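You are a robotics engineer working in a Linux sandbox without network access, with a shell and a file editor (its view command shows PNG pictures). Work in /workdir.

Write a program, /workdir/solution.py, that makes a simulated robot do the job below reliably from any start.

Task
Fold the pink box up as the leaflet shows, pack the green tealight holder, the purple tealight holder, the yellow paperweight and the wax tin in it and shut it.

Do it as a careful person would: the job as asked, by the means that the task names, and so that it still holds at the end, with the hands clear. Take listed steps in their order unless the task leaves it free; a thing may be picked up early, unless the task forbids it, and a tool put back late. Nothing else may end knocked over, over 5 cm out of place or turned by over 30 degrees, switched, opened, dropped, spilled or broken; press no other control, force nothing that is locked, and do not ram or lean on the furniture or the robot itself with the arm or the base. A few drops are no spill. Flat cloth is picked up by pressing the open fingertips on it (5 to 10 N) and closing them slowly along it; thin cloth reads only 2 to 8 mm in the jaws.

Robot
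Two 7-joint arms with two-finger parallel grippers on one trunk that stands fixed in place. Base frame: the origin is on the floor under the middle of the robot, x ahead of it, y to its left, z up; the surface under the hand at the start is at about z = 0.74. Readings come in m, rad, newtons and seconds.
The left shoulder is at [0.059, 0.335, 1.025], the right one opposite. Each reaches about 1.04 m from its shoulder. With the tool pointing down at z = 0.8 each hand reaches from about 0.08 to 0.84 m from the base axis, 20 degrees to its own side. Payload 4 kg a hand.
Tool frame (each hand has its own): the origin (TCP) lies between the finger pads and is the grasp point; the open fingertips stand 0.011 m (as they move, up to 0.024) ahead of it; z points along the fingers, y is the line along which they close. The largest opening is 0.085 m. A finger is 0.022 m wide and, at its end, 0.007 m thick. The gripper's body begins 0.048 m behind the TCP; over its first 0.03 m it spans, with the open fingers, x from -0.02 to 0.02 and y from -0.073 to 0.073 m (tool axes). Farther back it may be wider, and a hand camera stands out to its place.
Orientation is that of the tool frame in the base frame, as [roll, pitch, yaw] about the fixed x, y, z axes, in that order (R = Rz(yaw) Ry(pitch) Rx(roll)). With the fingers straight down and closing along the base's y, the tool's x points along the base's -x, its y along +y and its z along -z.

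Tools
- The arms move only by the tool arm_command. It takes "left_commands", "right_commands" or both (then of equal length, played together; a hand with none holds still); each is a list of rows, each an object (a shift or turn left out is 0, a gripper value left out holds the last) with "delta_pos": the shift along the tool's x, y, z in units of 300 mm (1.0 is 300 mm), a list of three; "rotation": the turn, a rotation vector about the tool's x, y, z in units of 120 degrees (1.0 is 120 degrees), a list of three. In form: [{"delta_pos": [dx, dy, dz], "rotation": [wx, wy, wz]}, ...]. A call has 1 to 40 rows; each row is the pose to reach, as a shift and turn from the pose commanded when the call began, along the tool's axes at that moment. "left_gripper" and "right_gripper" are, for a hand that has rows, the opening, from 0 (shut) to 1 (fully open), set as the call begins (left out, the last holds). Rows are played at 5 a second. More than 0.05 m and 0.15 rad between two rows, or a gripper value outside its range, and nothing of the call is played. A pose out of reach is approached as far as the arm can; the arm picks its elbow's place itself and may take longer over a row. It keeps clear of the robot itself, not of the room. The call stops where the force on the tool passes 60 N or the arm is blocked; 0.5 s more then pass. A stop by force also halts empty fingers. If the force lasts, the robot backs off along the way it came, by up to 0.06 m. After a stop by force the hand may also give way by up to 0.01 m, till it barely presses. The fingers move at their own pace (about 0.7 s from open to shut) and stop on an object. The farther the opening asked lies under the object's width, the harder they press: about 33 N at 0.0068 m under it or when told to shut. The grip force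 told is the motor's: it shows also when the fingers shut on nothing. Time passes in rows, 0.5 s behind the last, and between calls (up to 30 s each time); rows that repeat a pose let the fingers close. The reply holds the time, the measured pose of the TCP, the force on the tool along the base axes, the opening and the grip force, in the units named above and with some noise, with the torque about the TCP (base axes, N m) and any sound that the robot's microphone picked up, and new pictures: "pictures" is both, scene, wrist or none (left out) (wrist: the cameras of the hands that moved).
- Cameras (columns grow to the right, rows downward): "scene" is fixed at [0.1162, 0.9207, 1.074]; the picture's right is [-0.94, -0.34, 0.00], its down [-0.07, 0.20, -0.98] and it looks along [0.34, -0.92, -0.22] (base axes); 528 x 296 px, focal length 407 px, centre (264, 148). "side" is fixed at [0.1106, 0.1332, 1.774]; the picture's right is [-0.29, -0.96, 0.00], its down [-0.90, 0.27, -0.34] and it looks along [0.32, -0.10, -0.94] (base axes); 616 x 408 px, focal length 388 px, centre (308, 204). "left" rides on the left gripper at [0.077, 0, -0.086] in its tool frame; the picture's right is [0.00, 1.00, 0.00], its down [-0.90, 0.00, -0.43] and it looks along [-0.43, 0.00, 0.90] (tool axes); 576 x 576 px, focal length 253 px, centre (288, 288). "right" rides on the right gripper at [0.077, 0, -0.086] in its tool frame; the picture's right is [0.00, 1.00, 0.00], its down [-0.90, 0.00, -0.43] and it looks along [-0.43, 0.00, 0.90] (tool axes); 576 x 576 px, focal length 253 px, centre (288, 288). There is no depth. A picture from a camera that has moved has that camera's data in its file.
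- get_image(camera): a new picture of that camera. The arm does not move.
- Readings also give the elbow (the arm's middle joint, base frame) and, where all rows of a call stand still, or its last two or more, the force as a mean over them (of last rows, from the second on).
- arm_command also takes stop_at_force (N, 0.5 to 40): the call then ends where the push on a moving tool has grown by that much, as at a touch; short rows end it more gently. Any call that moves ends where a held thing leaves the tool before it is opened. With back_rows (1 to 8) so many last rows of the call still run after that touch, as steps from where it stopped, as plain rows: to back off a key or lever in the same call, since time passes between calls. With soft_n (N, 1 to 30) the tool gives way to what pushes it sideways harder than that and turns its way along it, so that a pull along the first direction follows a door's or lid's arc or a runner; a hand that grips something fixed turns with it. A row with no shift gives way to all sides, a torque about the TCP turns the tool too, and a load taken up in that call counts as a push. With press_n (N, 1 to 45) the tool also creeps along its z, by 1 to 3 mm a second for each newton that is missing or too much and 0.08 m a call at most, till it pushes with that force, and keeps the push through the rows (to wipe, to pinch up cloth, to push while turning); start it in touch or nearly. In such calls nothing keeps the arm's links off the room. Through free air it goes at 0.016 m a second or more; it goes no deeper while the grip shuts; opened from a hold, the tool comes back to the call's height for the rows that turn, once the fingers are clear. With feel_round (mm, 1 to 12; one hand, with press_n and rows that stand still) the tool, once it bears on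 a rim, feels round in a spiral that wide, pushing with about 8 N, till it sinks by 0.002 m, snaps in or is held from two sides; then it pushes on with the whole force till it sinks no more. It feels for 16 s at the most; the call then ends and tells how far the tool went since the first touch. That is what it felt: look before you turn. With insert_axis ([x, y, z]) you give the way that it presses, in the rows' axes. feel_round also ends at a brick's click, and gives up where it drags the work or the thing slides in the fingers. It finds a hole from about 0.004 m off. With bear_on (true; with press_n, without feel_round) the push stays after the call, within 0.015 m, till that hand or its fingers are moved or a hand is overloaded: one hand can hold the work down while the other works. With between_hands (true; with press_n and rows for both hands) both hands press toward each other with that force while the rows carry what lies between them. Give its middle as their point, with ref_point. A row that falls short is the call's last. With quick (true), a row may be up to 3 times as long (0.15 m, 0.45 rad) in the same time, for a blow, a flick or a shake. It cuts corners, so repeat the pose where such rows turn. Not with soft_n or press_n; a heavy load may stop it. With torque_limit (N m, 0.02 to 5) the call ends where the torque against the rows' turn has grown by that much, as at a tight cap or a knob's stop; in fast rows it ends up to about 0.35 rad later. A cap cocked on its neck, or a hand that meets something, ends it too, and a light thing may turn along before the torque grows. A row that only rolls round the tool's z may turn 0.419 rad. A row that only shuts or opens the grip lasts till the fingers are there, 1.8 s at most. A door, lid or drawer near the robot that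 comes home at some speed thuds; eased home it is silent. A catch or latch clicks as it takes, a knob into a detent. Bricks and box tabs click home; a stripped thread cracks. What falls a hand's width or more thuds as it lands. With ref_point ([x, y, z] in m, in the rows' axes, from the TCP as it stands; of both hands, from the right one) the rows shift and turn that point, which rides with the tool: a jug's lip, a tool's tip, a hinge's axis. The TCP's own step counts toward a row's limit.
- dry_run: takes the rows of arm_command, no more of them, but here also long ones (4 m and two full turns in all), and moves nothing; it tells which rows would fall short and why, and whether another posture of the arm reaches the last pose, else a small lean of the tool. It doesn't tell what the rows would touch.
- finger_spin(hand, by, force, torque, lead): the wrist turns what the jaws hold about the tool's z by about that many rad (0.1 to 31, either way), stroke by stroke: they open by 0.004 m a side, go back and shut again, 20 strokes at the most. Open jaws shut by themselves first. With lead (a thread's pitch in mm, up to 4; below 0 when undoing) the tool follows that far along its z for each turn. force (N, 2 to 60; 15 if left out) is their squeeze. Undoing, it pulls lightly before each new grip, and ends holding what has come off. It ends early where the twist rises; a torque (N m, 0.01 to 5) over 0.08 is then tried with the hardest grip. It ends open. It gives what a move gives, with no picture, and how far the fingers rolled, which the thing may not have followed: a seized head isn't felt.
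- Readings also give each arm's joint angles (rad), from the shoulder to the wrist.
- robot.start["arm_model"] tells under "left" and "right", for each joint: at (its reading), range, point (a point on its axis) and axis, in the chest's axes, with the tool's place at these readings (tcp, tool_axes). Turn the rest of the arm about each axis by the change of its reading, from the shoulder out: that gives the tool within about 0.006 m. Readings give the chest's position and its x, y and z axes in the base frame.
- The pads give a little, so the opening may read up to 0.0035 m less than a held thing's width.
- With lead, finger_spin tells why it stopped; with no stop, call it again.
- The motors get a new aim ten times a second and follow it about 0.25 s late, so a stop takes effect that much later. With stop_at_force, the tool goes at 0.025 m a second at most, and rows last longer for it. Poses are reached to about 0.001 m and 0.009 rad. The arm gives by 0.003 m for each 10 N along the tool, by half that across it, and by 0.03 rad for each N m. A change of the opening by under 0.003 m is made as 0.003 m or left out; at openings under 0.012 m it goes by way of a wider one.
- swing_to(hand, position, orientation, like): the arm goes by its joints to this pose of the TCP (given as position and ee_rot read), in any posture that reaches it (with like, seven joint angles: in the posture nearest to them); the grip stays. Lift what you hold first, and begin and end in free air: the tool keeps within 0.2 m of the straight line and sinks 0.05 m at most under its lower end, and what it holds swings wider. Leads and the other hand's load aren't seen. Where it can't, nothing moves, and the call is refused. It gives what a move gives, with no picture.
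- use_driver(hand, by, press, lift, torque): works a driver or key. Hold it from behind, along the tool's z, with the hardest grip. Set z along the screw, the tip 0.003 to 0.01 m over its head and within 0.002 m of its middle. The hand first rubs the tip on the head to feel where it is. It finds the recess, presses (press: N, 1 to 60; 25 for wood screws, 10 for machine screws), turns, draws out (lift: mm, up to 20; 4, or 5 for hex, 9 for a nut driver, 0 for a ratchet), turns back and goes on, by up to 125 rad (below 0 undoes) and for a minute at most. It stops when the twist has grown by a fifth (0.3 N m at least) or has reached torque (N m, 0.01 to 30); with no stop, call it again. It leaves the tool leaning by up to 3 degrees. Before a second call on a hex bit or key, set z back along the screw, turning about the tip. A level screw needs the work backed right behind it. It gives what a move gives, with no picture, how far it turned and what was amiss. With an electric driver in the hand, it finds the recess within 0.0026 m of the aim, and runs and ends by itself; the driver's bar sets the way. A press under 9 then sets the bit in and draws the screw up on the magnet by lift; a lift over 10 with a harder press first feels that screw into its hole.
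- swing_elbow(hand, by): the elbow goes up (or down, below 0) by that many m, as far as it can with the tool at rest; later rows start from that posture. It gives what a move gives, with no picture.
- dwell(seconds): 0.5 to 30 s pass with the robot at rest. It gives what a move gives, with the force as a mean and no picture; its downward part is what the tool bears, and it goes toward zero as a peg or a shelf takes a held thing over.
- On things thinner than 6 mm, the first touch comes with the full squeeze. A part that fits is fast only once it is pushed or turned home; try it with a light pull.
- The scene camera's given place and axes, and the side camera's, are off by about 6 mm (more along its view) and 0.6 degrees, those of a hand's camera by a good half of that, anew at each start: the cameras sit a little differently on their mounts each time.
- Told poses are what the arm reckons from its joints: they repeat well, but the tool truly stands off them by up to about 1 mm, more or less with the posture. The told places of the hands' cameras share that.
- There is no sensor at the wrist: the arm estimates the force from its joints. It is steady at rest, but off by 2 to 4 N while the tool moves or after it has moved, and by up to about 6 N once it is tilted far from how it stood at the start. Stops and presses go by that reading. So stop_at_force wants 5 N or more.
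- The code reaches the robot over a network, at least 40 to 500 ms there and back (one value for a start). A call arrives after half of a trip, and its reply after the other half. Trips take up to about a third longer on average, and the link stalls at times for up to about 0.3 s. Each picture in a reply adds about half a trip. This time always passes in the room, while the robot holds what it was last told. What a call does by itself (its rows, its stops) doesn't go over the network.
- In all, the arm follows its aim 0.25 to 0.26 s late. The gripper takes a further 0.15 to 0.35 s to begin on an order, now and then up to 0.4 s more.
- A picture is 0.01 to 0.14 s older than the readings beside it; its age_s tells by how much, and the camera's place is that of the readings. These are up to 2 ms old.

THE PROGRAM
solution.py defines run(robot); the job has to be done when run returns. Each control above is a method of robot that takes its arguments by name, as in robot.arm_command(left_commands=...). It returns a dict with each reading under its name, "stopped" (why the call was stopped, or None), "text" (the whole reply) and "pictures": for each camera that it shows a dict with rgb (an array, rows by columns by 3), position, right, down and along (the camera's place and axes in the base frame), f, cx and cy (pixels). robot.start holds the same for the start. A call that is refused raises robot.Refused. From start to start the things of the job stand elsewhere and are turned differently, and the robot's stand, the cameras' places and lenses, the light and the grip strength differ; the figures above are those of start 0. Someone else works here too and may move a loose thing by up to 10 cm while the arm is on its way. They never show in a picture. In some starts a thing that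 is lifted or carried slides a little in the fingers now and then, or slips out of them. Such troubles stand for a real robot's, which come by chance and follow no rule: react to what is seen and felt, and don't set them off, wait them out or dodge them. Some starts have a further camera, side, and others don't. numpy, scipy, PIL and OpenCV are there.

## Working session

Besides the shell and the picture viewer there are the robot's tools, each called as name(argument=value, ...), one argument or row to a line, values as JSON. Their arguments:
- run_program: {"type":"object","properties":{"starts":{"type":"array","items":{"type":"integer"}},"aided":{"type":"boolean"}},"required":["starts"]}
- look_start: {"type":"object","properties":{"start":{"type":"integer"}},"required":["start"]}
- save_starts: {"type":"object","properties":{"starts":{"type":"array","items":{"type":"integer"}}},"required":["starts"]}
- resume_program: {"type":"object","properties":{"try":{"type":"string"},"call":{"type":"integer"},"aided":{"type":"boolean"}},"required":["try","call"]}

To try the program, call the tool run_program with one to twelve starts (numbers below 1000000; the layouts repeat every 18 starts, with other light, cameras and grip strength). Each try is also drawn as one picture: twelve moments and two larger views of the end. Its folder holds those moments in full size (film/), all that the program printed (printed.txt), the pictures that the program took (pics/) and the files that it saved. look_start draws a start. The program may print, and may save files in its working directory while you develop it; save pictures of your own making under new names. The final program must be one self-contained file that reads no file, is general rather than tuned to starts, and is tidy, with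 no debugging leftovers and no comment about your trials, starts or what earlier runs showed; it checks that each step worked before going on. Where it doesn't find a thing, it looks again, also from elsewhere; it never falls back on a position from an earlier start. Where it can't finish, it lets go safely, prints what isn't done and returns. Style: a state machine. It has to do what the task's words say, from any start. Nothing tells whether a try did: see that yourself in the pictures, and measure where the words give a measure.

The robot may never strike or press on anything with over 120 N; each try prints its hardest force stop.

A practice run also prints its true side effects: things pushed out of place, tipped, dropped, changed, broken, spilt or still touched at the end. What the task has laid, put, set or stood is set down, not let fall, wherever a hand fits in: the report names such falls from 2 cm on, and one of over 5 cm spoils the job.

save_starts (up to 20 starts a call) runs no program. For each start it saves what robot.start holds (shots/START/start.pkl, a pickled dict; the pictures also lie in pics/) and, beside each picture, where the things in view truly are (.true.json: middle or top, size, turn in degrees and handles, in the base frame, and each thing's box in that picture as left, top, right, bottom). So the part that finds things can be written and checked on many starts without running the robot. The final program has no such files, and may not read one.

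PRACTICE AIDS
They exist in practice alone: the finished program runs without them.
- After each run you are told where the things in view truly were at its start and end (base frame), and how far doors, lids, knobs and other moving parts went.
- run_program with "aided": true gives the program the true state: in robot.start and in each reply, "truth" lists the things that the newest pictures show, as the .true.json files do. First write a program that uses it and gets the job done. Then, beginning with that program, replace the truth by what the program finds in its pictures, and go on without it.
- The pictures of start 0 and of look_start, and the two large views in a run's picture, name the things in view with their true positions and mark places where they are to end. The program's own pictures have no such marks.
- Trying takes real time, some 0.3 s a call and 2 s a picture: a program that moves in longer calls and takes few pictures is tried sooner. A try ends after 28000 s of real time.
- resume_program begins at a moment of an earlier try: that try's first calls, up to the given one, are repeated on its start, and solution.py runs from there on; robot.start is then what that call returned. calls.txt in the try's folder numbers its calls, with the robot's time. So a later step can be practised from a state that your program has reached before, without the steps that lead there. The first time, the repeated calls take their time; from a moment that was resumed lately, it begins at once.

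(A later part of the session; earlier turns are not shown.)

```bash
cd /workdir && sed -n 1,345p dev/p3.py
```

```text
# ---------------------------------------------------------------- the job

class Section:
    """Poses of a shut finger in the upright plane across a crease that lies on the table."""

    def __init__(self, box, hinge, outward, length, camera_inward, tilt=0.):
        self.frame = box @ pose([*hinge, 0], turn(UP, outward))
        self.length, self.camera = length, 1 if camera_inward else -1
        self.tilt = turn([1, 0, 0], tilt)

    def finger(self, out, up, lean=0.):
        """The lower edge of the finger's inner side stands this far out from the crease and this high."""
        c, s = cos_sin(lean)
        along, face = self.tilt @ [-s, 0, -c], self.tilt @ [-c, 0, s]
        edge = np.array([out, 0, up + HALF_TIP * abs(self.tilt[2, 1])])
        return self.frame @ fingertip(edge - HALF_FINGER * face, along, self.camera * face)

    def place_of(self, tool):
        """How far out and how high an upright finger stands."""
        tips = [moved(np.linalg.inv(self.frame) @ t, [0, 0, tip_ahead(0)]) for t in (tool, self.finger(0, 0))]
        return (tips[0] - tips[1])[[0, 2]]

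    def behind(self, angle):
        """The finger lies against the outer face of the panel at this angle."""
        lean = np.interp(angle, [30, 90, 130, 160], [0, 15, 15, 10])
        steep = angle >= 90 - lean
        radius = self.length - np.interp(angle, [120, 160], [10, 3]) * steep
        c, s = cos_sin(angle)
        place = np.array([radius * c + HALF_CARD * s, HALF_CARD + radius * s - HALF_CARD * c])
        overlap = 0 if steep else np.interp(angle, [40, 70], [16, 10])
        return self.finger(*(place - overlap * np.array(cos_sin(lean))[::-1]), lean)

    def extent(self, peak):
        return [self.finger(self.length + 8, 0), self.finger(self.length + 8, 80), self.behind(peak)]


def ear_point(angle, out, high):
    """Distance from the box's middle and height of a point on a folded ear, with the side at this angle."""
    c, s = cos_sin(angle)
    return SIDE_HINGE + high * c - out * s, HALF_CARD + high * s + out * c


def lid_point(wall, lid, along, inside=0.):
    """y and z of a point on the lid, with the back wall and the lid at these angles."""
    (c, s), (c2, s2) = cos_sin(wall), cos_sin(wall + lid)
    return np.array([END_HINGE + WALL * c + along * c2 - inside * s2, HALF_CARD + WALL * s + along * s2 + inside * c2])


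def flap_point(slope, flap, along):
    """y and z of a point on the outside of the flap, with the back wall up and the lid this far open."""
    c, s = cos_sin(180 - slope + flap)
    return lid_point(90, 90 - slope, LID) + along * np.array([c, s]) + HALF_CARD * np.array([s, -c])


class Job:
    def __init__(self, robot):
        self.arms = Arms(robot)
        self.eyes = Eyes(self.arms)
        self.pressing = {}
        self.bent = []

    # ------------------------------------------------------------ places

    def at(self, point, along=-UP, camera=-90, gap=0.):
        """A tool pose from the fingertips' place, their direction and the camera's side in the box frame."""
        return self.eyes.box @ fingertip(np.array(point, float), along, heading(camera), gap)

    def resting(self, point, along=-UP, camera=-90):
        """The pose of a shut finger whose lowest corner touches at this point."""
        tool = self.at(point, along, camera)
        return shifted(tool, tool[:3, :2] @ (np.clip(tool[2, :2] * 20, -1, 1) * (HALF_FINGER, HALF_TIP)))

    def height(self, z):
        return TABLE + z

    def side(self, hand):
        """+1 for the hand on the box's right, -1 for the one on its left."""
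        return 1 if (self.eyes.box[1, 0] > 0) == (hand == 'left') else -1

    def outward(self, hand):
        return 90 - 90 * self.side(hand)

    def panel(self, hand, name):
        return ('right ' if self.side(hand) > 0 else 'left ') + name

    # ------------------------------------------------------------ small moves

    def approach(self, hand, goal, gap=0., height=90):
        """Goes over the pose that goal() gives, looks at the box from there and corrects the place."""
        for _ in range(3):
            tool = goal()
            hover = raised(tool, max(self.height(height) + tip_ahead(gap) - tool[2, 3], 0))
            self.arms.travel(hand, hover, self.height(height), gap)
            self.eyes.track(hand)
            if np.linalg.norm(goal()[:3, 3] - tool[:3, 3]) < 12:
                self.arms.move({hand: shifted(hover, goal()[:3, 3] - tool[:3, 3])})
                return
        raise Trouble('the box does not stay where it is')

    def bear(self, hand, tool, force, brace=None):
        """Presses down at this pose, and a little toward a side if braced. Checks that something is there."""
        self.arms.move({hand: raised(tool, 6)})
        self.pressing[hand] = tool
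        aside = 0 * UP if brace is None else 8 * self.eyes.box[:3, :3] @ heading(brace)
        path = [self.arms.pushing(hand, tool, push) for push in (0 * UP, -.7 * force * UP, aside - force * UP)]
        self.arms.move({hand: path}, step=5, rest=1)
        sunk = tool[2, 3] - self.arms.pose(hand)[2, 3]
        if not -4 < sunk < 3 + force / 15:
            raise Trouble('the %s hand finds no hold at the expected height' % hand)

    def hold(self, hand, point, along, camera, force=40, brace=None):
        self.approach(hand, lambda: self.resting(point, along, camera))
        self.bear(hand, self.resting(point, along, camera), force, brace)

    def let_go(self, *hands):
        """Eases off without dragging the box."""
        paths = {hand: [self.arms.pose(hand), raised(self.arms.pose(hand), 6)]
                 for hand in hands if self.pressing.pop(hand, None) is not None}
        if paths:
            self.arms.move(paths, step=8)

    def retreat(self, *hands, height=110):
        """Takes the hands up and out to their own sides."""
        arms = self.arms
        self.let_go(*hands)
        arms.lift(*hands, to=self.height(height))
        x, y = self.eyes.box[:2, 3]
        places = {hand: [np.clip(x, 420, 480), y + (250 if hand == 'left' else -250), self.height(height + 40)]
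                  for hand in hands}
        for hand in filter(arms.twisted, hands):
            arms.lift(hand, to=self.height(height + 25))
            arms.unwind(hand, arms.at_ease(hand, places[hand], 90))
        arms.move({hand: arms.straight(hand, arms.at_ease(hand, places[hand])) for hand in hands})

    def stands(self, hand, name, low, high):
        """Looks at a crease and checks its angle."""
        self.arms.lift(hand, to=self.height(125))
        angle = self.eyes.measure([self.eyes.look(hand)], name)
        if not low <= angle <= high:
            raise Trouble('the %s stands at %.0f degrees' % (name, angle))

    def overview(self, x=470, y=150, roll=85):
        """Takes both hands high over the table, with the cameras so far outward, and looks."""
        arms = self.arms
        goals = {hand: pose([x, side * y, 1000], tool_axes(-UP, heading(side * roll)))
                 for hand, side in zip(HANDS, (1, -1))}
        arms.lift(*HANDS, to=self.height(230))
        arms.move({hand: arms.straight(hand, goal) for hand, goal in goals.items()}, gap=0)
        views = [self.eyes.look(hand) for hand in HANDS]
        self.eyes.overviews = self.eyes.overviews[-6:] + views
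        return views

    def take_stock(self):
        """Finds the box again from above, with the creases last worked on, and the things."""
        eyes, views = self.eyes, self.overview()
        for searching in (False, True):
            try:
                if searching:
                    eyes.search(views)
                    eyes.fit(views, (16, 10, 6, 3))
                for name in self.bent:
                    eyes.measure(views, name)
                eyes.match(views)
                break
            except Trouble:
                if searching:
                    raise
        for name in THINGS:
            eyes.find(views, name)

    def seek(self, name):
        """Looks for a thing from one place after the other."""
        for station in ((470, 150, 85), (400, 330, 0), (570, 280, 40), (380, 200, -85)):
            if self.eyes.find(self.overview(*station), name):
                return
        raise Trouble('the %s is nowhere to be seen' % name)

    def room(self, section):
        """The room that the things leave to a finger at the edge of a panel."""
        return min(clearance(section.finger(section.length + 7, 0), self.eyes.thing_points()), 12)

    def crimp(self, hand, section, top):
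        """Lifts a flat panel: the finger pushes hard on its edge and takes that along the arc."""
        arms, length = self.arms, section.length

        def arc(angle, force):
            c, s = cos_sin(angle)
            push = np.interp(angle, [54, 75], [force, force / 2]) * section.frame[:3, :3] @ [-c, 0, -s]
            return arms.pushing(hand, section.finger(length * c, length * s - 1.5), push)

        if self.room(section) < 2:
            raise Trouble('a thing lies where the finger has to go')
        for force in (17, 21, 25):
            arms.move({hand: [section.finger(length + 7, 60), section.finger(length + 7, 5)]})
            arms.move({hand: section.finger(length + 7, -4)}, step=4, rest=1)
            floor = section.place_of(arms.pose(hand))[1]
            arms.move({hand: [section.finger(out, floor - 1) for out in (length + 7, length - 5)]}, step=4, rest=1)
            edge = section.place_of(arms.pose(hand))[0] - length
            if abs(floor) > 3.2 or abs(edge) > 4.5:
                raise Trouble('the finger does not find the edge of the card')
            section.frame = shifted(section.frame, section.frame[:3, :3] @ [edge, 0, floor])
            arms.move({hand: arc(0, force)}, step=4)
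            arms.move({hand: [arc(angle, force) for angle in [*np.arange(1.5, 24, 1.5), *np.arange(24, 40, 2.5)]]})
            if np.linalg.norm(arms.push(hand)) > 4:
                arms.move({hand: [arc(angle, force) for angle in np.arange(42, top + 1, 3)]
                           + [arc(top - 12, force * .6), arc(top * .6, 0)]})
                arms.move({hand: section.finger(*(length + 6) * np.array(cos_sin(top * .5)))})
                return
        raise Trouble('the finger slips off the edge of the card')

    def fold_panel(self, hand, section, name, peak):
        """Lifts a flat panel, goes under it and bends it far over, so that it springs back to where it should."""
        length, self.bent = section.length, [name]
        if self.eyes.creases[name] < 12:
            self.crimp(hand, section, 66)
        path = [section.finger(length + 6, 25), section.finger(length + 4, 4)]
        self.arms.move({hand: path + [section.behind(angle) for angle in np.arange(30, peak + 1, 5)]}, rest=1)
        path = [section.behind(angle) for angle in np.arange(peak - 10, .57 * peak - 12, -10)]
        self.arms.move({hand: path + [section.finger(length, 55), section.finger(length + 7, 90)]})

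    # ------------------------------------------------------------ states

    def survey(self):
        for hand, side in zip(HANDS, (1, -1)):
            if not self.arms.unwind(hand, pose([430, side * 260, 1020], tool_axes(-UP, heading(side * 85)))):
                raise Trouble('the %s hand does not get over the table' % hand)
        views = [view for roll in (85, 0, -85) for view in self.overview(roll=roll)]
        self.eyes.calibrate(views)
        for name in THINGS:
            if not self.eyes.find(views, name):
                self.seek(name)
        self.retreat(*HANDS)

    def fold_side(self, hand):
        side, name = self.side(hand), self.panel(hand, 'side')
        if self.eyes.creases[name] > 55:
            return

        def section(inward, y):
            return Section(self.eyes.box, (side * SIDE_HINGE, y), self.outward(hand), WALL, inward)

        y = max((30, 15, -30, 0, 45, -45, 55, -55), key=lambda y: self.room(section(True, y)))
        spot, along = (-side * 46, -35 if y >= 0 else 35, CARD), slant(-side * 15)

        def plan(inward, camera):
            return {hand: section(inward, y).extent(140), other(hand): [self.resting(spot, along, camera)]}

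        inward, camera = self.arms.choose(plan, (True, False), (-90, self.outward(other(hand)), 90))
        self.hold(other(hand), spot, along, camera, brace=self.outward(hand))
        self.approach(hand, lambda: section(inward, y).finger(WALL + 7, 0))
        self.fold_panel(hand, section(inward, y), name, 140)
        self.stands(hand, name, 55, 85)
        self.retreat(*HANDS)

    def ear_path(self, hand, end, camera):
        """Poses of the open hand whose outer finger sweeps an ear in, and where it then pinches ear and side."""
        side = self.side(hand)
        hinge, inward, outward = np.array([[side * SIDE_HINGE, end * EAR_HINGE], [-side, 0], [0, end]])
        corners = np.array([(0, 11), (0, -11), (7.5, 11), (7.5, -11), (13.5, 7.5), (13.5, -7.5)]) @ [inward, outward]
        path = []
        for angle in (-25, *range(-10, 131, 10)):
            c, s = cos_sin(angle)
            along, behind = c * outward + s * inward, s * outward - c * inward
            touching = np.average(corners, axis=0, weights=np.exp(-corners @ behind / 2))
            finger = hinge + (42 - touching @ along) * along + (HALF_CARD - min(corners @ behind)) * behind
            path.append(finger - inward * (np.interp(angle, [0, 130], [10, 3]) + 25))
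        path.append(hinge + 6.5 * inward - 27 * outward)
        return [self.at((*place, 27), -UP, camera, 50) for place in path]

    def fold_ears(self, hand):
        arms, side = self.arms, self.side(hand)
        spot, along = (-side * 46, -10, CARD), slant(-side * 15)

        def plan(camera, holder_camera):
            return {hand: [tool for end in (-1, 1) for tool in self.ear_path(hand, end, camera)[::3]],
                    other(hand): [self.resting(spot, along, holder_camera)]}

        camera, holder_camera = arms.choose(plan, (-90, 90), (-90, self.outward(other(hand)), 90))
        self.hold(other(hand), spot, along, holder_camera, 30)
        for end, name in ((-1, self.panel(hand, 'front ear')), (1, self.panel(hand, 'back ear'))):
            if self.eyes.creases[name] > 75:
                continue
            self.approach(hand, lambda: self.ear_path(hand, end, camera)[0], gap=50)
            path, self.bent = self.ear_path(hand, end, camera), [name]
            arms.move({hand: path}, rest=1)
            arms.grip(hand, 16)
            arms.grip(hand, 50)
            arms.move({hand: path[-2:8:-1] + [raised(path[9], 70)]})
            self.stands(hand, name, 75, 105)
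        self.retreat(*HANDS)

    def front_section(self, hand, tilt):
        side = self.side(hand)
        return Section(self.eyes.box, (side * 1.5 * tilt, -124), -90, 50, False, -side * tilt)

    def hook_path(self, hand):
        """The shut finger goes under the inner wall, lifts the front wall with it and rolls it over."""
        places = [(-192, 3), (-177, 3), (-171, 22), (-156, 45), (-126, 66), (-96, 74), (-73, 72), (-59, 66),
                  (-45, 58), (-31, 53), (-27, 47), (-29, 38), (-33, 30)]
        return [self.at((self.side(hand) * 32, y, z), slant(self.side(hand) * 12)) for y, z in places]

    def stand_path(self, hand):
        """The open hand draws its own side upright by the back ear and ends on top of both back ears."""
        places = [ear_point(angle, 41.9, 44.6) for angle in range(70, 91, 5)]
        return [self.at((self.side(hand) * (x - 44.7), 69.5, z), slant(0, 6), 90, WIDEST) for x, z in places]

    def pincher(self, hand, y, gap, rock=0.):
        along = turn([1, 0, 0], rock) @ slant(self.side(hand) * 12)
        return self.at((self.side(hand) * 55, y, 10), along, self.outward(hand), gap)

    def lock_front(self):
        arms, spot, along = self.arms, (0, 31, CARD), slant(0, 8)

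        def plan(hand, tilt):
            return {hand: self.front_section(hand, tilt).extent(75) + self.hook_path(hand)[:4],
                    other(hand): [self.resting(spot, along, 90)]}

        hand, tilt = arms.choose(plan, HANDS, (0, 10, 20))
        helper, side, self.bent = other(hand), self.side(hand), ['front wall', 'inner wall']
        self.hold(helper, spot, along, 90, brace=-90)
        self.approach(hand, lambda: self.front_section(hand, tilt).finger(57, 0))
        if self.eyes.creases['inner wall'] < 12:
            self.crimp(hand, self.front_section(hand, tilt), 75)
            self.stands(hand, 'inner wall', 15, 50)

        places = [ear_point(angle, 39.6, 47.4) for angle in range(70, 91, 5)]
        path = [self.at((side * x, -69.5, z)) for x, z in places]
        arms.move({hand: [raised(path[0], 25), raised(path[0], 4)]})
        arms.move({hand: path + [raised(path[-1], -5)]}, step=8)
        self.let_go(helper)
        path = self.stand_path(helper)
        arms.lift(helper, to=self.height(100))
        arms.move({helper: [raised(path[0], 25), raised(path[0], 4)]}, gap=WIDEST)
        arms.move({helper: path + [raised(path[-1], -11)]}, step=8)
        self.pressing[helper] = path[-1]
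        path = self.hook_path(hand)
        arms.travel(hand, raised(path[0], 85), self.height(85))
        arms.move({hand: raised(path[0], 5)})
        arms.move({hand: path}, step=8)
        self.seat_tabs(helper)
        self.retreat(*HANDS)

    def seat_tabs(self, hand):
```

```bash
cd /workdir && sed -n 346,661p dev/p3.py; cat dev/p4.py
```

```text
        """Pinches the double wall and rocks it till the tabs have slid over the floor into their slots."""
        arms, side = self.arms, self.side(hand)
        self.let_go(hand)
        arms.lift(hand, to=self.height(105))
        start, goal = self.at((side * 110, 60, 110), -UP, 90, 62), raised(self.pincher(hand, -52, 62), 80)
        arms.move({hand: start}, gap=62)
        arms.move({hand: arms.straight(hand, self.at((side * 130, 30, 110), -UP, self.outward(hand), 62))})
        arms.move({hand: goal})
        arms.move({hand: self.pincher(hand, -52, 62)}, step=20)
        for y, gap in ((-54, 44), (-59, 30), (-64, 18)):
            arms.move({hand: self.pincher(hand, y, gap)}, gap=gap, step=4, rest=2)
        presser = other(hand)
        top = self.resting((-side * 36, -66, WALL + CARD + 3), slant(-side * 12))
        arms.move({presser: [raised(arms.aim[presser], 40), raised(top, 15)]}, step=15)
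        for _ in range(3):
            arms.move({hand: self.pincher(hand, -66, 15)}, gap=0, rest=7)
            for rock in (6, 11, -5):
                if arms.gap(hand) > 12:
                    arms.move({hand: self.pincher(hand, -66, 15, rock)}, rest=2)
            arms.move({hand: self.pincher(hand, -67, 11)})
            if arms.gap(hand) < 12:
                self.bear(presser, top, 44)
                for gap in (9, 14, 9):
                    if not arms.clicks:
                        arms.grip(hand, gap)
                self.let_go(presser)
            if arms.clicks:
                self.eyes.settle(LOCKED)
                self.bent = []
                arms.move({hand: self.pincher(hand, -65, 40)}, gap=40, rest=3)
                arms.lift(hand, to=self.height(90))
                return
            arms.move({hand: self.pincher(hand, -65, 25)}, gap=25, rest=3)
        arms.move({hand: self.pincher(hand, -52, 62)}, gap=62, rest=3)
        raise Trouble('the tabs do not click into their slots')

    def draw_nearer(self):
        """Pulls the box along its own length, over ground that the blank covered, till the lid is in reach."""
        arms = self.arms
        wings = [arms.spare_reach(hand, self.at((self.side(hand) * 142, 205, 0))) for hand in HANDS]
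        flap = max(arms.spare_reach(hand, self.at((self.side(hand) * 20, 313, 0))) for hand in HANDS)
        way = min(20 - 1.15 * min(*wings, flap), 100)
        if way < 15 or self.eyes.box[0, 1] < 0:
            return
        hand, camera = arms.choose(lambda h, c: {h: [self.at((0, y, 32), -UP, c) for y in (-40, -52 - way)]},
                                   HANDS, (90, -90))
        self.approach(hand, lambda: self.at((0, -40, 32), -UP, camera))
        arms.move({hand: self.at((0, -40, 32), -UP, camera)})
        arms.move({hand: [self.at((0, y, 32), -UP, camera) for y in (-52 - way, -44 - way)]}, step=8)
        self.eyes.box = shifted(self.eyes.box, -way * self.eyes.box[:3, 1])
        arms.lift(hand, to=self.height(110))
        self.eyes.track(hand)
        self.retreat(hand)

    def fold_wing(self, hand):
        side, name = self.side(hand), self.panel(hand, 'wing')
        if self.eyes.creases[name] > 84:
            return

        def section(inward, y):
            return Section(self.eyes.box, (side * LID_HALF, y), self.outward(hand), WING, inward)

        y = max((205, 215, 195, 224, 183), key=lambda y: self.room(section(True, y)))
        spot, along = (-side * 38, y - 50, CARD), slant(-side * 10, -12)

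        def plan(inward, camera):
            return {hand: section(inward, y).extent(175), other(hand): [self.resting(spot, along, camera)]}

        inward, camera = self.arms.choose(plan, (True, False), (self.outward(other(hand)), -90, 90))
        self.hold(other(hand), spot, along, camera, brace=self.outward(hand))
        self.approach(hand, lambda: section(inward, y).finger(WING + 7, 0))
        self.fold_panel(hand, section(inward, y), name, 175)
        self.stands(hand, name, 84, 110)
        self.retreat(*HANDS)

    def fold_flap(self):
        if self.eyes.creases['flap'] > 45:
            return

        def section(hand, tilt):
            return Section(self.eyes.box, (0, END_HINGE + WALL + LID), 90, FLAP, True, self.side(hand) * tilt)

        def stance(hand, camera):
            side = -self.side(hand)
            return (0, 138, CARD), slant(side * 15, -15), 90 + side * camera

        def plan(tilt, camera, hand):
            return {hand: section(hand, tilt).extent(115), other(hand): [self.resting(*stance(hand, camera))]}

        tilt, camera, hand = self.arms.choose(plan, (0, 10, 20), (-90, -135, -180), HANDS)
        self.hold(other(hand), *stance(hand, camera), brace=90)
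        self.approach(hand, lambda: section(hand, tilt).finger(FLAP + 7, 0))
        self.fold_panel(hand, section(hand, tilt), 'flap', 115)
        self.stands(hand, 'flap', 42, 70)
        self.retreat(*HANDS)

    def raise_back(self):
        """Takes the lid by its flap and draws it up taut, so that the back wall's own crease gives."""
        arms, self.bent = self.arms, ['back wall']
        if self.eyes.creases['back wall'] > 22:
            return

        def stance(hand, camera):
            side = -self.side(hand)
            return (side * 50, -20, CARD), slant(side * 25), 90 + side * camera

        def pinching(hand, camera, angle, lean):
            c, s = cos_sin(lean)
            y, z = lid_point(angle, 0, LID + .7) + 14 * np.array([-s, c])
            return self.at((self.side(hand) * 30, y, z), slant(0, -lean), camera, CARD)

        def plan(hand, camera, holder_camera):
            return {hand: [pinching(hand, camera, angle, 5 + angle / 3) for angle in (0, 45, 90)],
                    other(hand): [self.resting(*stance(hand, holder_camera))]}

        hand, camera, holder_camera = arms.choose(plan, HANDS, (0, 180), (-90, 90))
        self.hold(other(hand), *stance(hand, holder_camera))

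        def astride(y):
            return self.at((self.side(hand) * 30, y, 16), slant(0, -5), camera, 50)

        self.approach(hand, lambda: astride(268), gap=50)
        arms.move({hand: astride(268)})
        arms.move({hand: astride(250)}, step=10)
        arms.move({hand: pinching(hand, camera, 0, 5)}, gap=0, step=2, rest=3)
        if not 1 < arms.gap(hand) < 6:
            raise Trouble('the flap is not between the fingers')
        up = [pinching(hand, camera, angle, 5 + angle / 3) for angle in range(0, 91, 3)]
        down = [pinching(hand, camera, angle, np.interp(angle, [48, 90], [15, 35])) for angle in range(87, 47, -3)]
        arms.move({hand: up + down})
        arms.grip(hand, 34)
        arms.move({hand: shifted(down[-1], -70 * down[-1][:3, 2])})
        self.eyes.loose.add('lid')
        self.stands(hand, 'back wall', 22, 55)
        self.retreat(*HANDS)

    def in_box(self, name):
        """A thing's place in the box frame."""
        return moved(np.linalg.inv(self.eyes.box), self.eyes.things[name][0])[:2]

    def lies_well(self, name):
        return np.linalg.norm(self.in_box(name) - THINGS[name].slot) < 7

    def pack(self, name):
        arms, eyes, thing = self.arms, self.eyes, THINGS[name]
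        self.bent = []
        if self.lies_well(name):
            return
        hand, tool = self.reach_for(name)
        arms.move({hand: tool}, step=12)
        arms.move({hand: tool}, gap=thing.width - 8, rest=5)
        trail = [tool]

        def carry(*path, step=25):
            if abs(arms.gap(hand) - thing.width) > 5 or arms.move({hand: list(path)}, step=step, carrying=True):
                raise Trouble('the %s is not between the fingers' % name)
            trail.extend(path)

        def over(x, y, z, camera):
            return self.at((x, y, z + GRIP), -UP, camera, thing.width)

        try:
            camera, = arms.choose(lambda c: {hand: [over(*thing.slot, z, c) for z in (0, 64)]}, (-90, 90))
            carry(*self.way_to_box(name, tool))
            carry(*arms.straight(hand, pose(trail[-1][:3, 3], over(0, 0, 0, camera)[:3, :3])))
            entry = thing.slot[0], thing.slot[1] + 5 * np.sign(thing.slot[1])
            carry(raised(trail[-1], self.height(64) - trail[-1][2, 3] + tool[2, 3] - TABLE), over(*entry, 64, camera))
            eyes.match([eyes.look(hand)])
            carry(over(*entry, 64, camera), over(*entry, 34, camera))
            carry(over(*entry, CARD + 4, camera), over(*thing.slot, CARD + 3, camera), step=7)
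            arms.move({hand: over(*thing.slot, CARD - 3, camera)}, step=3, rest=1)
        except Trouble:
            if arms.gap(hand) > thing.width - 5:
                arms.move({hand: trail[::-1]}, step=25)
            raise
        finally:
            arms.move({hand: arms.pose(hand)})
            arms.grip(hand, max(arms.gap(hand), thing.width) + 5)
        arms.lift(hand, to=self.height(110))
        if not eyes.find([eyes.look(hand)], name, 3.5) or not self.lies_well(name):
            raise Trouble('the %s does not lie in its place' % name)
        self.retreat(hand)

    def way_to_box(self, name, tool):
        """Low over the table and round the open lid to a place beside the box where the hand can turn."""
        x, y = self.in_box(name)
        if abs(x) < SIDE_HINGE and abs(y) < END_HINGE:
            return [raised(tool, 64)]
        places = [(x, y)] + [(np.sign(x) * max(abs(x), 200), y), (np.sign(x) * 185, min(y, 0))] * bool(y > -100)
        return [shifted(tool, self.eyes.box[:3, :3] @ (*np.subtract(place, (x, y)), 36)) for place in places]

    def reach_for(self, name):
        """Brings the nearer hand over a thing, open and turned to fit. Returns the hand and the pose to grip at."""
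        arms, eyes, thing = self.arms, self.eyes, THINGS[name]
        gap = thing.width + 18
        for _ in range(4):
            place, flats = eyes.things[name]
            hand = 'left' if place[1] > eyes.box[1, 3] else 'right'
            obstacles = np.vstack([eyes.card_points(), eyes.thing_points(name)])

            def grasp(azimuth):
                return fingertip(eyes.things[name][0] + GRIP * UP, -UP, heading(azimuth), thing.width)

            def merit(azimuth):
                tool = grasp(azimuth)
                outside = moved(tool, hand_balls(gap + 20)[:-3, :3] * (1.4, 1.1, 1))
                return (min(arms.margin({hand: [tool]}), clearance(tool, obstacles, gap=gap), 15)
                        - 30 * eyes.clutter(outside) - abs(wrap(azimuth - bearing(arms.aim[hand][:, 0]))) / 60)

            azimuth = max(np.arange(0, 360, 15) if flats is None else flats + 90 + np.arange(0, 360, 60), key=merit)
            arms.travel(hand, raised(grasp(azimuth), 68), self.height(75 if self.in_box(name)[1] < 0 else 150), gap)
            if not eyes.find([eyes.look(hand)], name):
                arms.lift(hand, to=self.height(230))
                self.seek(name)
                continue
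            found, flats = eyes.things[name]
            askew = 0 if flats is None else (flats + 120 - azimuth) % 60 - 30
            if np.linalg.norm(found - place) < 8 and abs(askew) < 10:
                arms.move({hand: [raised(grasp(azimuth + askew), z) for z in (45, 22)]})
                return hand, grasp(azimuth + askew)
        raise Trouble('the %s does not stay where it is' % name)

    def lid_hand(self, hand, camera, place, tilt=0.):
        """The open hand along the lid, with its rear fingertip at this y and z and the front one lower by the tilt."""
        middle = place - STRADDLE / 2 * np.array(cos_sin(tilt))
        return self.at((self.side(hand) * 12, *middle), slant(0, -tilt), camera, STRADDLE)

    def fence(self, hand, x=0, y=83.5, z=40):
        """The open fingers side by side behind the back wall."""
        return self.at((self.side(hand) * x, y, z), slant(0, 14), 90, 70)

    def shut_lid(self):
        """One hand draws the lid over, holds it with the rear finger and tucks the flap in with the front one."""
        arms, eyes = self.arms, self.eyes

        def stance(hand, camera):
            side = -self.side(hand)
            return (side * 80, -68, WALL + CARD), slant(side * 17), 90 + side * camera

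        def on_lid(lid, inset):
            return lid_point(90, lid, LID - inset, -HALF_CARD)

        def plan(hand, holder_camera, camera):
            return {hand: [self.lid_hand(hand, camera, on_lid(lid, 16)) for lid in (-50, 0, 32)],
                    other(hand): [self.resting(*stance(hand, holder_camera))]}

        def later(hand, holder_camera, camera):
            return {hand: [self.lid_hand(hand, camera, on_lid(75, 60))], other(hand): [self.fence(other(hand))]}

        hand, holder_camera, camera = max(product(HANDS, (-90, -120, -60, -150, -180), (0, 180)),
                                          key=lambda c: min(arms.margin(plan(*c)), arms.margin(later(*c))))
        helper = other(hand)

        def follow(places, tilt=0., **options):
            arms.move({hand: [self.lid_hand(hand, camera, place, tilt) for place in places]}, **options)

        def behind(angle, off=0.):
            return lid_point(angle, 0, LID, -HALF_CARD) + (off, -14)

        def tucking(slope):
            y = lid_point(90, 90 - slope, LID)[0] + STRADDLE
            return np.array([y, WALL + CARD + (END_HINGE - y) * np.tan(np.radians(slope))])

        self.hold(helper, *stance(hand, holder_camera), 22)
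        self.bent = ['back wall', 'lid', 'flap']
        start = eyes.creases['back wall'] + eyes.creases['lid'] * .73
        self.approach(hand, lambda: self.lid_hand(hand, camera, behind(start, 14)), STRADDLE, behind(start)[1] + 80)
        follow([behind(start, 14)])
        follow([behind(angle) for angle in np.arange(start - 2, 90, 2.5)] + [on_lid(lid, 16) for lid in (8, 16, 24, 32)],
               step=12)
        self.go_behind(helper)
        follow([on_lid(lid, 16) for lid in np.linspace(37, 66.5, 7)])
        follow([on_lid(66.5, 44)], step=7)
        follow([tucking(23.5)], 4, step=4, rest=1)
        follow([tucking(slope) for slope in range(22, 7, -2)], 4, rest=1)
        follow([(STRADDLE - 69, WALL + CARD - 4)], -5, step=3, rest=2)
        eyes.creases.update({'back wall': 89, 'lid': 92, 'flap': 88})
        arms.move({hand: raised(arms.aim[hand], 20)}, step=5)
        arms.move({hand: raised(arms.aim[hand], 50), helper: self.fence(helper, y=105)})
        self.retreat(*HANDS)

    def go_behind(self, hand):
        """Takes the holding hand round the box and stands its open fingers behind the back wall."""
        arms = self.arms
        self.let_go(hand)
        away = shifted(arms.aim[hand], self.eyes.box[:3, :3] @ (self.side(hand) * 60, -15, 8))
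        arms.move({hand: away})
        arms.move({hand: arms.straight(hand, arms.at_ease(hand, self.fence(hand, 215, -50, 90)[:3, 3]))}, gap=70)
        arms.move({hand: arms.straight(hand, self.fence(hand, 220, 50, 90))
                   + [self.fence(hand, 170, 140, 85), self.fence(hand, 0, 140, 70), self.fence(hand, y=105)]})
        arms.arrive(hand, self.fence(hand, y=105))
        arms.move({hand: self.fence(hand)}, step=8)

    def inspect(self):
        eyes, views = self.eyes, self.overview()
        eyes.match(views)
        if eyes.creases['back wall'] < 84 or eyes.creases['back wall'] + eyes.measure(views, 'lid') < 176:
            raise Trouble('the lid is not shut')


STATES = [
    ('find the box and the things', Job.survey),
    ('fold up one side', lambda job: job.fold_side('left')),
    ('fold up the other side', lambda job: job.fold_side('right')),
    ('fold in two ears', lambda job: job.fold_ears('right')),
    ('fold in the other two ears', lambda job: job.fold_ears('left')),
    ('roll the front wall over the ears', Job.lock_front),
    ('bring the lid within reach', Job.draw_nearer),
    ('fold one wing', lambda job: job.fold_wing('left')),
    ('fold the other wing', lambda job: job.fold_wing('right')),
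    ('fold the flap', Job.fold_flap),
    ('raise the back wall', Job.raise_back),
    *[('pack the ' + name, lambda job, name=name: job.pack(name)) for name in THINGS],
    ('shut the lid', Job.shut_lid),
    ('see that the box is shut', Job.inspect),
]


def run(robot):
    job, state, failures = Job(robot), 0, 0
    while state < len(STATES):
        title, action = STATES[state]
        try:
            action(job)
            state, failures = state + 1, 0
        except (Trouble, robot.Refused) as trouble:
            print('%s: %s' % (title, trouble))
            failures += 1
            job.retreat(*HANDS)
            if failures == 3:
                print('not done: ' + ', '.join(title for title, _ in STATES[state:]))
                return
```

```bash
cd /workdir && cat dev/aid.py dev/mk.sh dev/ed.py dev/lg.sh dev/loc.py dev/arm1.py
```

```text
# ======== development only
import json, time
np.set_printoptions(suppress=True)
SHORT={'left side':'Ls','right side':'Rs','left front ear':'LF','right front ear':'RF','left back ear':'LB','right back ear':'RB','front wall':'fw','wall top':'top','inner wall':'in','back wall':'bw','lid':'lid','flap':'flap','left wing':'Lw','right wing':'Rw'}
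class Spy:
    def __init__(s,robot,model=None):
        s.r=robot; s.Refused=getattr(robot,'Refused',RuntimeError); s.start=dict(robot.start); s.T={}; s.n=0; s.job=None; s.seen={}
        if 'left_position' not in s.start: s.start={**robot.dwell(seconds=.5),**s.start}
        if 'arm_model' not in s.start: s.start['arm_model']=model
        s.note(s.start)
    def note(s,rep):
        t=rep.get('truth',[]); t=t['things'] if isinstance(t,dict) else t
        s.T.update({x['name']:x for x in t}); s.seen={x['name']:x for x in t}
    def angles(s): return {n[9:].replace('lid ',''):t['now'] for n,t in s.T.items() if 'now' in t}
    def state(s):
        A=s.angles(); b=s.T.get('pink box',{})
        return ' '.join('%s=%.0f'%(v,A[k]) for k,v in SHORT.items() if abs(A.get(k,0))>.9)+' %s %s %s'%(b.get('centre'),b.get('yaw'),b.get('tilt'))
    def get_image(s,camera):
        rep=s.r.get_image(camera=camera); s.n+=1; s.note(rep)
        s.log('#%d pic %s %s'%(s.n,camera,s.state()))
        if rep['pictures']:
            with open('looks.jsonl','a') as f: f.write(json.dumps({'n':s.n,'cam':camera,'truth':s.T,'tools':{h:s.job.arms.pose(h).tolist() for h in HANDS},'gaps':{h:s.job.arms.gap(h) for h in HANDS},'box':s.job.eyes.box.tolist(),'creases':s.job.eyes.creases})+'\n')
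        return rep
    def log(s,t):
        with open(vars(s.r).get('logname','log.txt'),'a') as f: f.write(t+'\n')
    def swing_to(s,**k):
        try: rep=s.r.swing_to(**k)
        except s.Refused as e: s.log('   ! swing refused %s'%e); print('  swing refused',s.n); raise
        s.n+=1; s.note(rep); h=k['hand']; s.log('#%d t=%.0f swing_to %s q%s\n      %s'%(s.n,rep['t'],h,np.round(np.degrees(rep[h+'_joint angles'])).astype(int),s.state())); return rep
    def dwell(s,**k): s.n+=1; return s.r.dwell(**k)
    def arm_command(s,**k):
        import inspect
        rep=s.r.arm_command(**k); s.n+=1; s.note(rep); B=np.linalg.inv(s.job.eyes.box)
        who='<'.join('%s:%d'%(f.function,f.lineno) for f in inspect.stack(0)[2:5])
        out='#%d t=%.0f %s'%(s.n,rep['t'],who)
        for h in HANDS:
            if h+'_commands' in k:
                T=pose(np.array(rep[h+'_position'])*1000,Rotation.from_euler('xyz',rep[h+'_ee_rot']).as_matrix()); g=rep[h+'_opening']*1000
                out+=' | %s%d %s F%s g%.1f q%s'%(h[0],len(k[h+'_commands']),np.round(moved(B@T,[0,0,tip_ahead(g)]),1),np.round(B[:3,:3]@rep[h+'_force']).astype(int),g,np.round(np.degrees(rep[h+'_joint angles'])).astype(int))
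        s.log(out+'\n      '+s.state())
        for l in rep['text'].split('\n'):
            if l and not l.startswith(('t:','left_','right_','chest','left joints','right joints')):
                s.log('   ! '+l)
                if 'held thing' not in l: print('  !#%d'%s.n,who,l[:150])
        return rep
class TruthEyes(Eyes):
    def update(s):
        spy=s.arms.robot; T=spy.T
        if 'pink box' not in T: return
        b=T['pink box']; s.box=pose([b['centre'][0]*1000,b['centre'][1]*1000,740],turn(UP,b['yaw']))
        s.creases.update(spy.angles())
        for n in THINGS:
            if n in T: s.things[n]=(np.array([*T[n]['centre'][:2],.74])*1000,T[n]['yaw']+30 if 'yellow' in n else None)
    def look(s,hand): s.arms.robot.get_image(camera=hand)
    def match(s,views): s.update()
    calibrate=search=match
    def measure(s,views,name): s.update(); return s.creases[name]+(s.creases['wall top'] if name=='inner wall' else 0)
    def find(s,views,name,most=0): s.update(); return True
    def clutter(s,p): return 0
def watch(spy,job):
    """logs what the vision makes of each picture against the truth"""
    E=job.eyes
    def wrapf(name):
        f=getattr(E,name)
        def g(views,*a,**k):
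            t=time.process_time()
            try: r=f(views,*a,**k); return r
            except Trouble as e: r='FAIL'; raise
            finally:
                b=spy.T.get('pink box'); out=''
                if name=='find':
                    if r and a[0] in spy.T: out='%s %s'%(a[0][:3],np.round(E.things[a[0]][0][:2]-np.array(spy.T[a[0]]['centre'][:2])*1000,1))
                    elif len(a)<2 or a[1]>2: out='%s NOT FOUND'%a[0][:3]
                elif b:
                    A=spy.angles(); out='%s %s %.1f sup%s %s'%(r if r is not None else '',np.round((E.box[:2,3]-np.array(b['centre'][:2])*1000)@E.box[:2,:2],1),wrap(bearing(E.box[:,0])-b['yaw']),tuple(map(int,E.support(views,2))),' '.join('%s%+.0f'%(SHORT[n],E.creases[n]-A.get(n,0)) for n in SHORT if abs(E.creases[n]-A.get(n,0))>4))
                    if name=='calibrate': out+=' '+str({h:np.round(m,2).tolist() for h,m in E.mounts.items()})
                if out: spy.log('   V %s %s'%(name,out))
        setattr(E,name,g)
    for n in ('match','measure','find','calibrate'): wrapf(n)
def restore(spy,job,first,mounts):
    E=job.eyes; job.arms.clicks=int(first>5); E.mounts={h:np.array(m) for h,m in (mounts or E.mounts).items()}
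    E.overviews=[E.look(h) for h in HANDS]; E.__class__,c=TruthEyes,E.__class__; E.update(); E.__class__=c
    E.loose={n for n,a in E.creases.items() if a>5}
    if first>5: E.settle(LOCKED)
def dev_run(robot,first=0,last=99,model=None,truth=False,tries=3,mounts=None,before=None):
    global Eyes
    if truth: Eyes=TruthEyes
    spy=Spy(robot,model); job=Job(spy); spy.job=job; local='logname' in vars(robot)
    if not truth: watch(spy,job)
    if first: restore(spy,job,first,mounts)
    if before: before(job)
    for k,(title,action) in enumerate(STATES):
        if not first<=k<=last: continue
        for attempt in range(tries):
            try:
                if attempt and k: job.take_stock(); job.retreat(*HANDS)
                action(job); spy.log('   == %d done'%k)
                if local: print(k,'#%d t=%.0f'%(spy.n,job.arms.now['t']),spy.state() if k in (4,5,10,16) else '',robot.report())
                else: print('%d#%d'%(k,spy.n),end=' ')
                break
            except Trouble as t:
                spy.log('   == %d TROUBLE %s'%(k,t)); print(k,title,'#%d'%spy.n,'TROUBLE',t,spy.state(),robot.report() if local else ''); job.retreat(*HANDS)
        else: return job
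    print(spy.state(),[(n[:3],np.round(moved(np.linalg.inv(job.eyes.box),np.array(spy.T[n]['centre'])*1000)).tolist(),spy.T[n]['tilt']) for n in THINGS if n in spy.T])
    return job
#!/bin/bash
# usage: mk.sh 'python body of run' [start for arm_model]
cd /workdir
{ cat dev/p1.py dev/p2a.py; [ -f dev/p2b.py ] && cat dev/p2b.py; cat dev/p3.py dev/aid.py
python3 -c "
import pickle; print('MODEL=',pickle.load(open('shots/${2:-7}/start.pkl','rb'))['arm_model'])"
echo "def run(robot):"; echo "$1" | sed 's/^/    /'; } > solution.py
python3 -m py_compile solution.py
def edit(f,*pairs):
    f='/workdir/dev/%s.py'%f; s=open(f).read()
    for a,b in pairs:
        if isinstance(a,tuple): i=s.index(a[0]); j=s.index(a[1],i) if a[1] else len(s); s=s[:i]+b+s[j:]
        else: assert s.count(a)==1,(s.count(a),a); s=s.replace(a,b)
    open(f,'w').write(s)
#!/bin/bash
# lg.sh run from count [keep-regex of angles to drop]
python3 - "$@" <<'P'
import sys,re,glob
run,a,n=sys.argv[1],int(sys.argv[2]),int(sys.argv[3]); drop=sys.argv[4] if len(sys.argv)>4 else 'XX'
f=run if '/' in run else glob.glob('/workdir/runs/%s*/log.txt'%run)[0]
for blk in re.split(r'\n(?=#)',open(f).read()):
    k=int(re.match(r'#(\d+)',blk).group(1))
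    if a<=k<a+n and ' pic ' not in blk:
        t=re.sub(r'<[a-z_<>]*:\d*| t=\d+| q7 -?\d+'+('' if len(sys.argv)>5 else r'| q\[[^]]*\]'),'',blk); t=re.sub(r'\b(%s)=-?\d+ '%drop,'',t); t=re.sub(r'; the commanded.*','',t); print(re.sub(r'\s+',' ',t).replace('[ ','[')[:230])
P
import sys,os,pickle,time; sys.path.insert(0,'dev')
import sim
from sim import *
from lay import LAY
SRC=''.join(open('dev/%s.py'%f).read() for f in ('p1','p2a','p2b','p3','aid')); open('dev/_all.py','w').write(SRC)
P={}; exec(compile(SRC,'dev/_all.py','exec'),P)
P['Arms'].compliance=lambda s,h: np.eye(3)*.53
def fk(M,q):
    R=np.eye(3);t=np.zeros(3);Pt=[];A=[]
    for p,a,d in zip(M['P'],M['A'],q-M['q0']):
        Pt.append(R@p+t);A.append(R@a);r=cv2.Rodrigues(a*d)[0];t=R@(p-r@p)+t;R=R@r
    return R@M['tcp']+t,R@np.array(M['tool_axes']).T,np.array(Pt),np.array(A)
class Loc(Sim):
    Refused=RuntimeError
    def __init__(s,start,stage=0,**kw):
        T=LAY[start]; S=pickle.load(open('shots/%d/start.pkl'%start,'rb')); s.S=S; s.names4=list(P['THINGS']); s.logname='dev/loc%d.log'%start; open(s.logname,'w')
        items=[(*T[n]['centre'][:2],T[n]['size'][0]/2,T[n]['size'][2],T[n]['yaw'] if 'yellow' in n else None) for n in s.names4]
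        s.M={h:dict(S['arm_model'][h]) for h in HANDS}; s.Q={}; s.chest=np.array(S['chest position']); s.worst={}; s.clicked=stage>5
        for h,M in s.M.items(): M['P']=np.array(M['point']); M['A']=np.array(M['axis']); M['A']/=np.linalg.norm(M['A'],axis=1)[:,None]; M['q0']=np.array(M['at']); s.Q[h]=M['q0'].copy()
        pk={};q0={}
        if stage>4: pk={n:(133 if 'side' in n else 162) for n,*_ in PAN[:6]}
        if stage>5: pk.update({'front wall':91,'wall top':98,'inner wall':108}); q0={n:90 for n in ('left side','right side','left front ear','right front ear','front wall','wall top','inner wall')}
        if stage>9: pk.update({'lid flap':110,'left lid wing':170,'right lid wing':170})
        if stage>10: pk.update({'back wall':78})
        Sim.__init__(s,items=[(x+3,y,*r) for x,y,*r in items],peaks=pk,q0=q0,**{**dict(My=1.05,mu_t=.5,mu_cc=.7,mu_p=.7,mu_f=.6),**kw})
        d,m=s.d,s.m; b=T['pink box']; y=np.radians(b['yaw']); d.qpos[:7]=[*b['centre'][:2],.7415,np.cos(y/2),0,0,np.sin(y/2)]
        if stage>5 and abs(b['yaw'])<104 or stage>5 and b['yaw']<0: d.qpos[:2]-=min(.1,max(0,b['centre'][0]-.39))*np.array([-np.sin(y),np.cos(y)])
        if stage>14: items=[(*(d.qpos[:2]+np.array([[np.cos(y),-np.sin(y)],[np.sin(y),np.cos(y)]])@P['THINGS'][n].slot/1000),0,i[3]+.006) for n,i in zip(s.names4,items)]
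        for k in range(4): a=m.jnt_qposadr[m.body('it%d'%k).jntadr[0]]; d.qpos[a:a+7]=[*items[k][:2],.7402+items[k][3]/2,1,0,0,0]
        for h in HANDS:
            a=m.joint(h).qposadr[0]; R=Rot.from_euler('xyz',S[h+'_ee_rot']); p=np.array(S[h+'_position']); d.qpos[a:a+7]=[*p,*R.as_quat(scalar_first=True)]; s.cmd[h]=(p,R); s.aim(h,p,R)
        d.qvel[:]=0; s.steps(100); s.start={**s.reply(),'arm_model':S['arm_model'],'chest position':S['chest position'],'chest axes':S['chest axes']}; s.worst={}
    def ik(s,h,p,R):
        M=s.M[h]; q=s.Q[h]; lo,hi=np.array(M['range']).T
        for _ in range(8):
            t,Rr,Pt,A=fk(M,q); e=np.r_[p-s.chest-t,.2*cv2.Rodrigues(R@Rr.T)[0].ravel()]
            if np.linalg.norm(e)<3e-4: break
            J=np.vstack([np.cross(A,t-Pt).T,.2*A.T]); q=np.clip(q+J.T@np.linalg.solve(J@J.T+1e-4*np.eye(6),e),lo,hi)
        s.Q[h]=q; s.bad('ik',-np.linalg.norm(e)*1000); s.bad('q7',175-abs(np.degrees(q[6]))); s.bad('q6',np.degrees(q[5]))
    def bad(s,k,v):
        if v<s.worst.get(k,(1e9,))[0]: s.worst[k]=(round(float(v)),round(s.d.time))
    def report(s):
        w,s.worst=s.worst,{}; f,s.maxf=s.maxf,0
        return ' '.join('%s=%d@%d'%(k,*v) for k,v in w.items() if v[0]<{'ik':-1,'q7':15,'gap':12,'q6':5}[k])+(' F%.0f'%f if f>45 else '')
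    def arm_command(s,**kw):
        T={}
        for h in HANDS:
            p,R=s.cmd[h]; T[h]=[(p+R.apply(np.array(r['delta_pos'])*.3),(R*Rot.from_rotvec(np.array(r['rotation'])*np.radians(120))).as_matrix()) for r in kw.get(h+'_commands',[])]
            last=(p,R.as_matrix())
            for t in T[h]:
                assert np.linalg.norm(t[0]-last[0])<.05 and Rot.from_matrix(t[1]@last[1].T).magnitude()<.15; last=t; s.ik(h,*t)
            T[h]=T[h] or [last]*40
        for a,b in zip(T['left'],T['right']):
            B=P['hand_balls'](); s.bad('gap',P['clearance'](P['pose'](a[0]*1000,a[1]),P['moved'](P['pose'](b[0]*1000,b[1]),B[:,:3]),B[:,3]))
        return Sim.arm_command(s,**kw)
    def swing_to(s,hand,position,orientation,like):
        p=np.array(position); R=Rot.from_euler('xyz',orientation); M=s.M[hand]; best=None; w=dict(s.worst)
        for q7 in (0,-1.6,1.6):
            d=p-s.chest-M['P'][1]; s.Q[hand]=np.array([-np.arctan2(d[1],d[0]),*like[1:6],q7])
            for _ in range(8): s.ik(hand,p,R.as_matrix())
            t,Rr,_,_=fk(M,s.Q[hand]); c=np.linalg.norm(t+s.chest-p)*100+np.abs(Rr-R.as_matrix()).sum()*10+np.linalg.norm(s.Q[hand]-like)
            if best is None or c<best[0]: best=(c,s.Q[hand].copy())
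        s.Q[hand]=best[1]; s.worst=w; a,A=s.cmd[hand]; dR=(A.inv()*R).as_rotvec()
        for t in np.linspace(0,1,100): s.cmd[hand]=(a*(1-t)+p*t,A*Rot.from_rotvec(dR*t)); s.aim(hand,*s.cmd[hand]); s.steps(10)
        s.steps(200); return s.reply()
    def reply(s,stop=None):
        r=Sim.reply(s,stop); d=s.d
        if s.locked() and not s.clicked: s.clicked=True; d.eq_active[-3:]=True; r['text']+='\nheard: click, click'
        for h in HANDS: r[h+'_joint angles']=s.Q[h].tolist(); r[h+'_elbow']=fk(s.M[h],s.Q[h])[2][3]+s.chest
        for k,n in enumerate(s.names4):
            b=d.body('it%d'%k); M=b.xmat.reshape(3,3); r['truth'].append({'name':n,'centre':np.round(b.xpos,4).tolist(),'yaw':LAY[s.st][n]['yaw']+np.degrees(np.arctan2(M[1,0],M[0,0])),'tilt':round(float(np.degrees(np.arccos(min(1,M[2,2])))))})
        return r
if __name__=='__main__':
    first,last=int(sys.argv[1]),int(sys.argv[2])
    for st in map(int,sys.argv[3:]):
        print('=== start',st); Loc.st=st; s=Loc(st,first); t=time.time(); job=P['dev_run'](s,first,last,truth=True,tries=int(os.environ.get('TRIES',1))); print('%.0f s'%(time.time()-t),flush=True)
        pickle.dump((s.film,job.eyes.box),open('dev/film%d.pkl'%st,'wb'))
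import sys,re,glob,pickle; sys.path.insert(0,'dev')
import numpy as np,cv2
np.set_printoptions(precision=0,suppress=True,linewidth=200)
S=pickle.load(open('shots/7/start.pkl','rb')); chest=np.array(S['chest position'])
def fk(h,q):
    M=S['arm_model'][h]; R=np.eye(3);t=np.zeros(3);Pt=[]
    for p,a,d in zip(np.array(M['point']),np.array(M['axis']),np.radians(q)-M['at']):
        Pt.append(R@p+t); r=cv2.Rodrigues(a/np.linalg.norm(a)*d)[0]; t=R@(p-r@p)+t; R=R@r
    tcp=R@M['tcp']+t; T=R@np.array(M['tool_axes']).T
    return (np.array(Pt+[tcp])+chest)*1000,T
def segs(h,q):
    P,T=fk(h,q); L=lambda a,b:np.linspace(a,b,25)
    return {'up':L(P[1],P[3]),'fore':L(P[3],P[5]),'wrist':L(P[5],P[7]-150*T[:,2]),'hand':L(P[7]-150*T[:,2],P[7]-60*T[:,2]),'cam':L(P[7]+T@[77,-20,-100],P[7]+T@[77,20,-100])}
def dist(l,r):
    A,B=segs('left',l),segs('right',r); return {(a,b):np.linalg.norm(A[a][:,None]-B[b],axis=2).min() for a in A for b in B}
def scan(files):
    for f in files:
        q={}
        for blk in re.split(r'\n(?=#)',open(f).read()):
            for h,v in re.findall(r'\| ([lr])\d+ [^|]*?q\[([^]]*)\]',blk): q[h]=np.array(v.split(),float)
            if len(q)==2 and len(q['l'])==7 and ' pic ' not in blk: yield f.split('/')[1],blk.split()[0],blk.split()[2].split(':')[0],'other arm' in blk,dict(q)
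if __name__=='__main__':
    print(fk('left',np.zeros(7))[0]); lo={}
    for f,n,who,bad,q in scan(sorted(glob.glob('runs/0[34]*/log.txt'))):
        d=dist(q['l'],q['r'])
        if bad and who in('travel','lift'): print(f,n,[(k,int(d[k])) for k in sorted(d,key=d.get)[:3]],'elbows',fk('left',q['l'])[0][3],fk('right',q['r'])[0][3],'wrists',fk('left',q['l'])[0][5],fk('right',q['r'])[0][5])
        elif not bad:
            for k,v in d.items(): k=tuple(sorted(k)); lo[k]=min(lo.get(k,(999,)),(int(v),f,n))
    print({k:v for k,v in lo.items() if v[0]<220})
```

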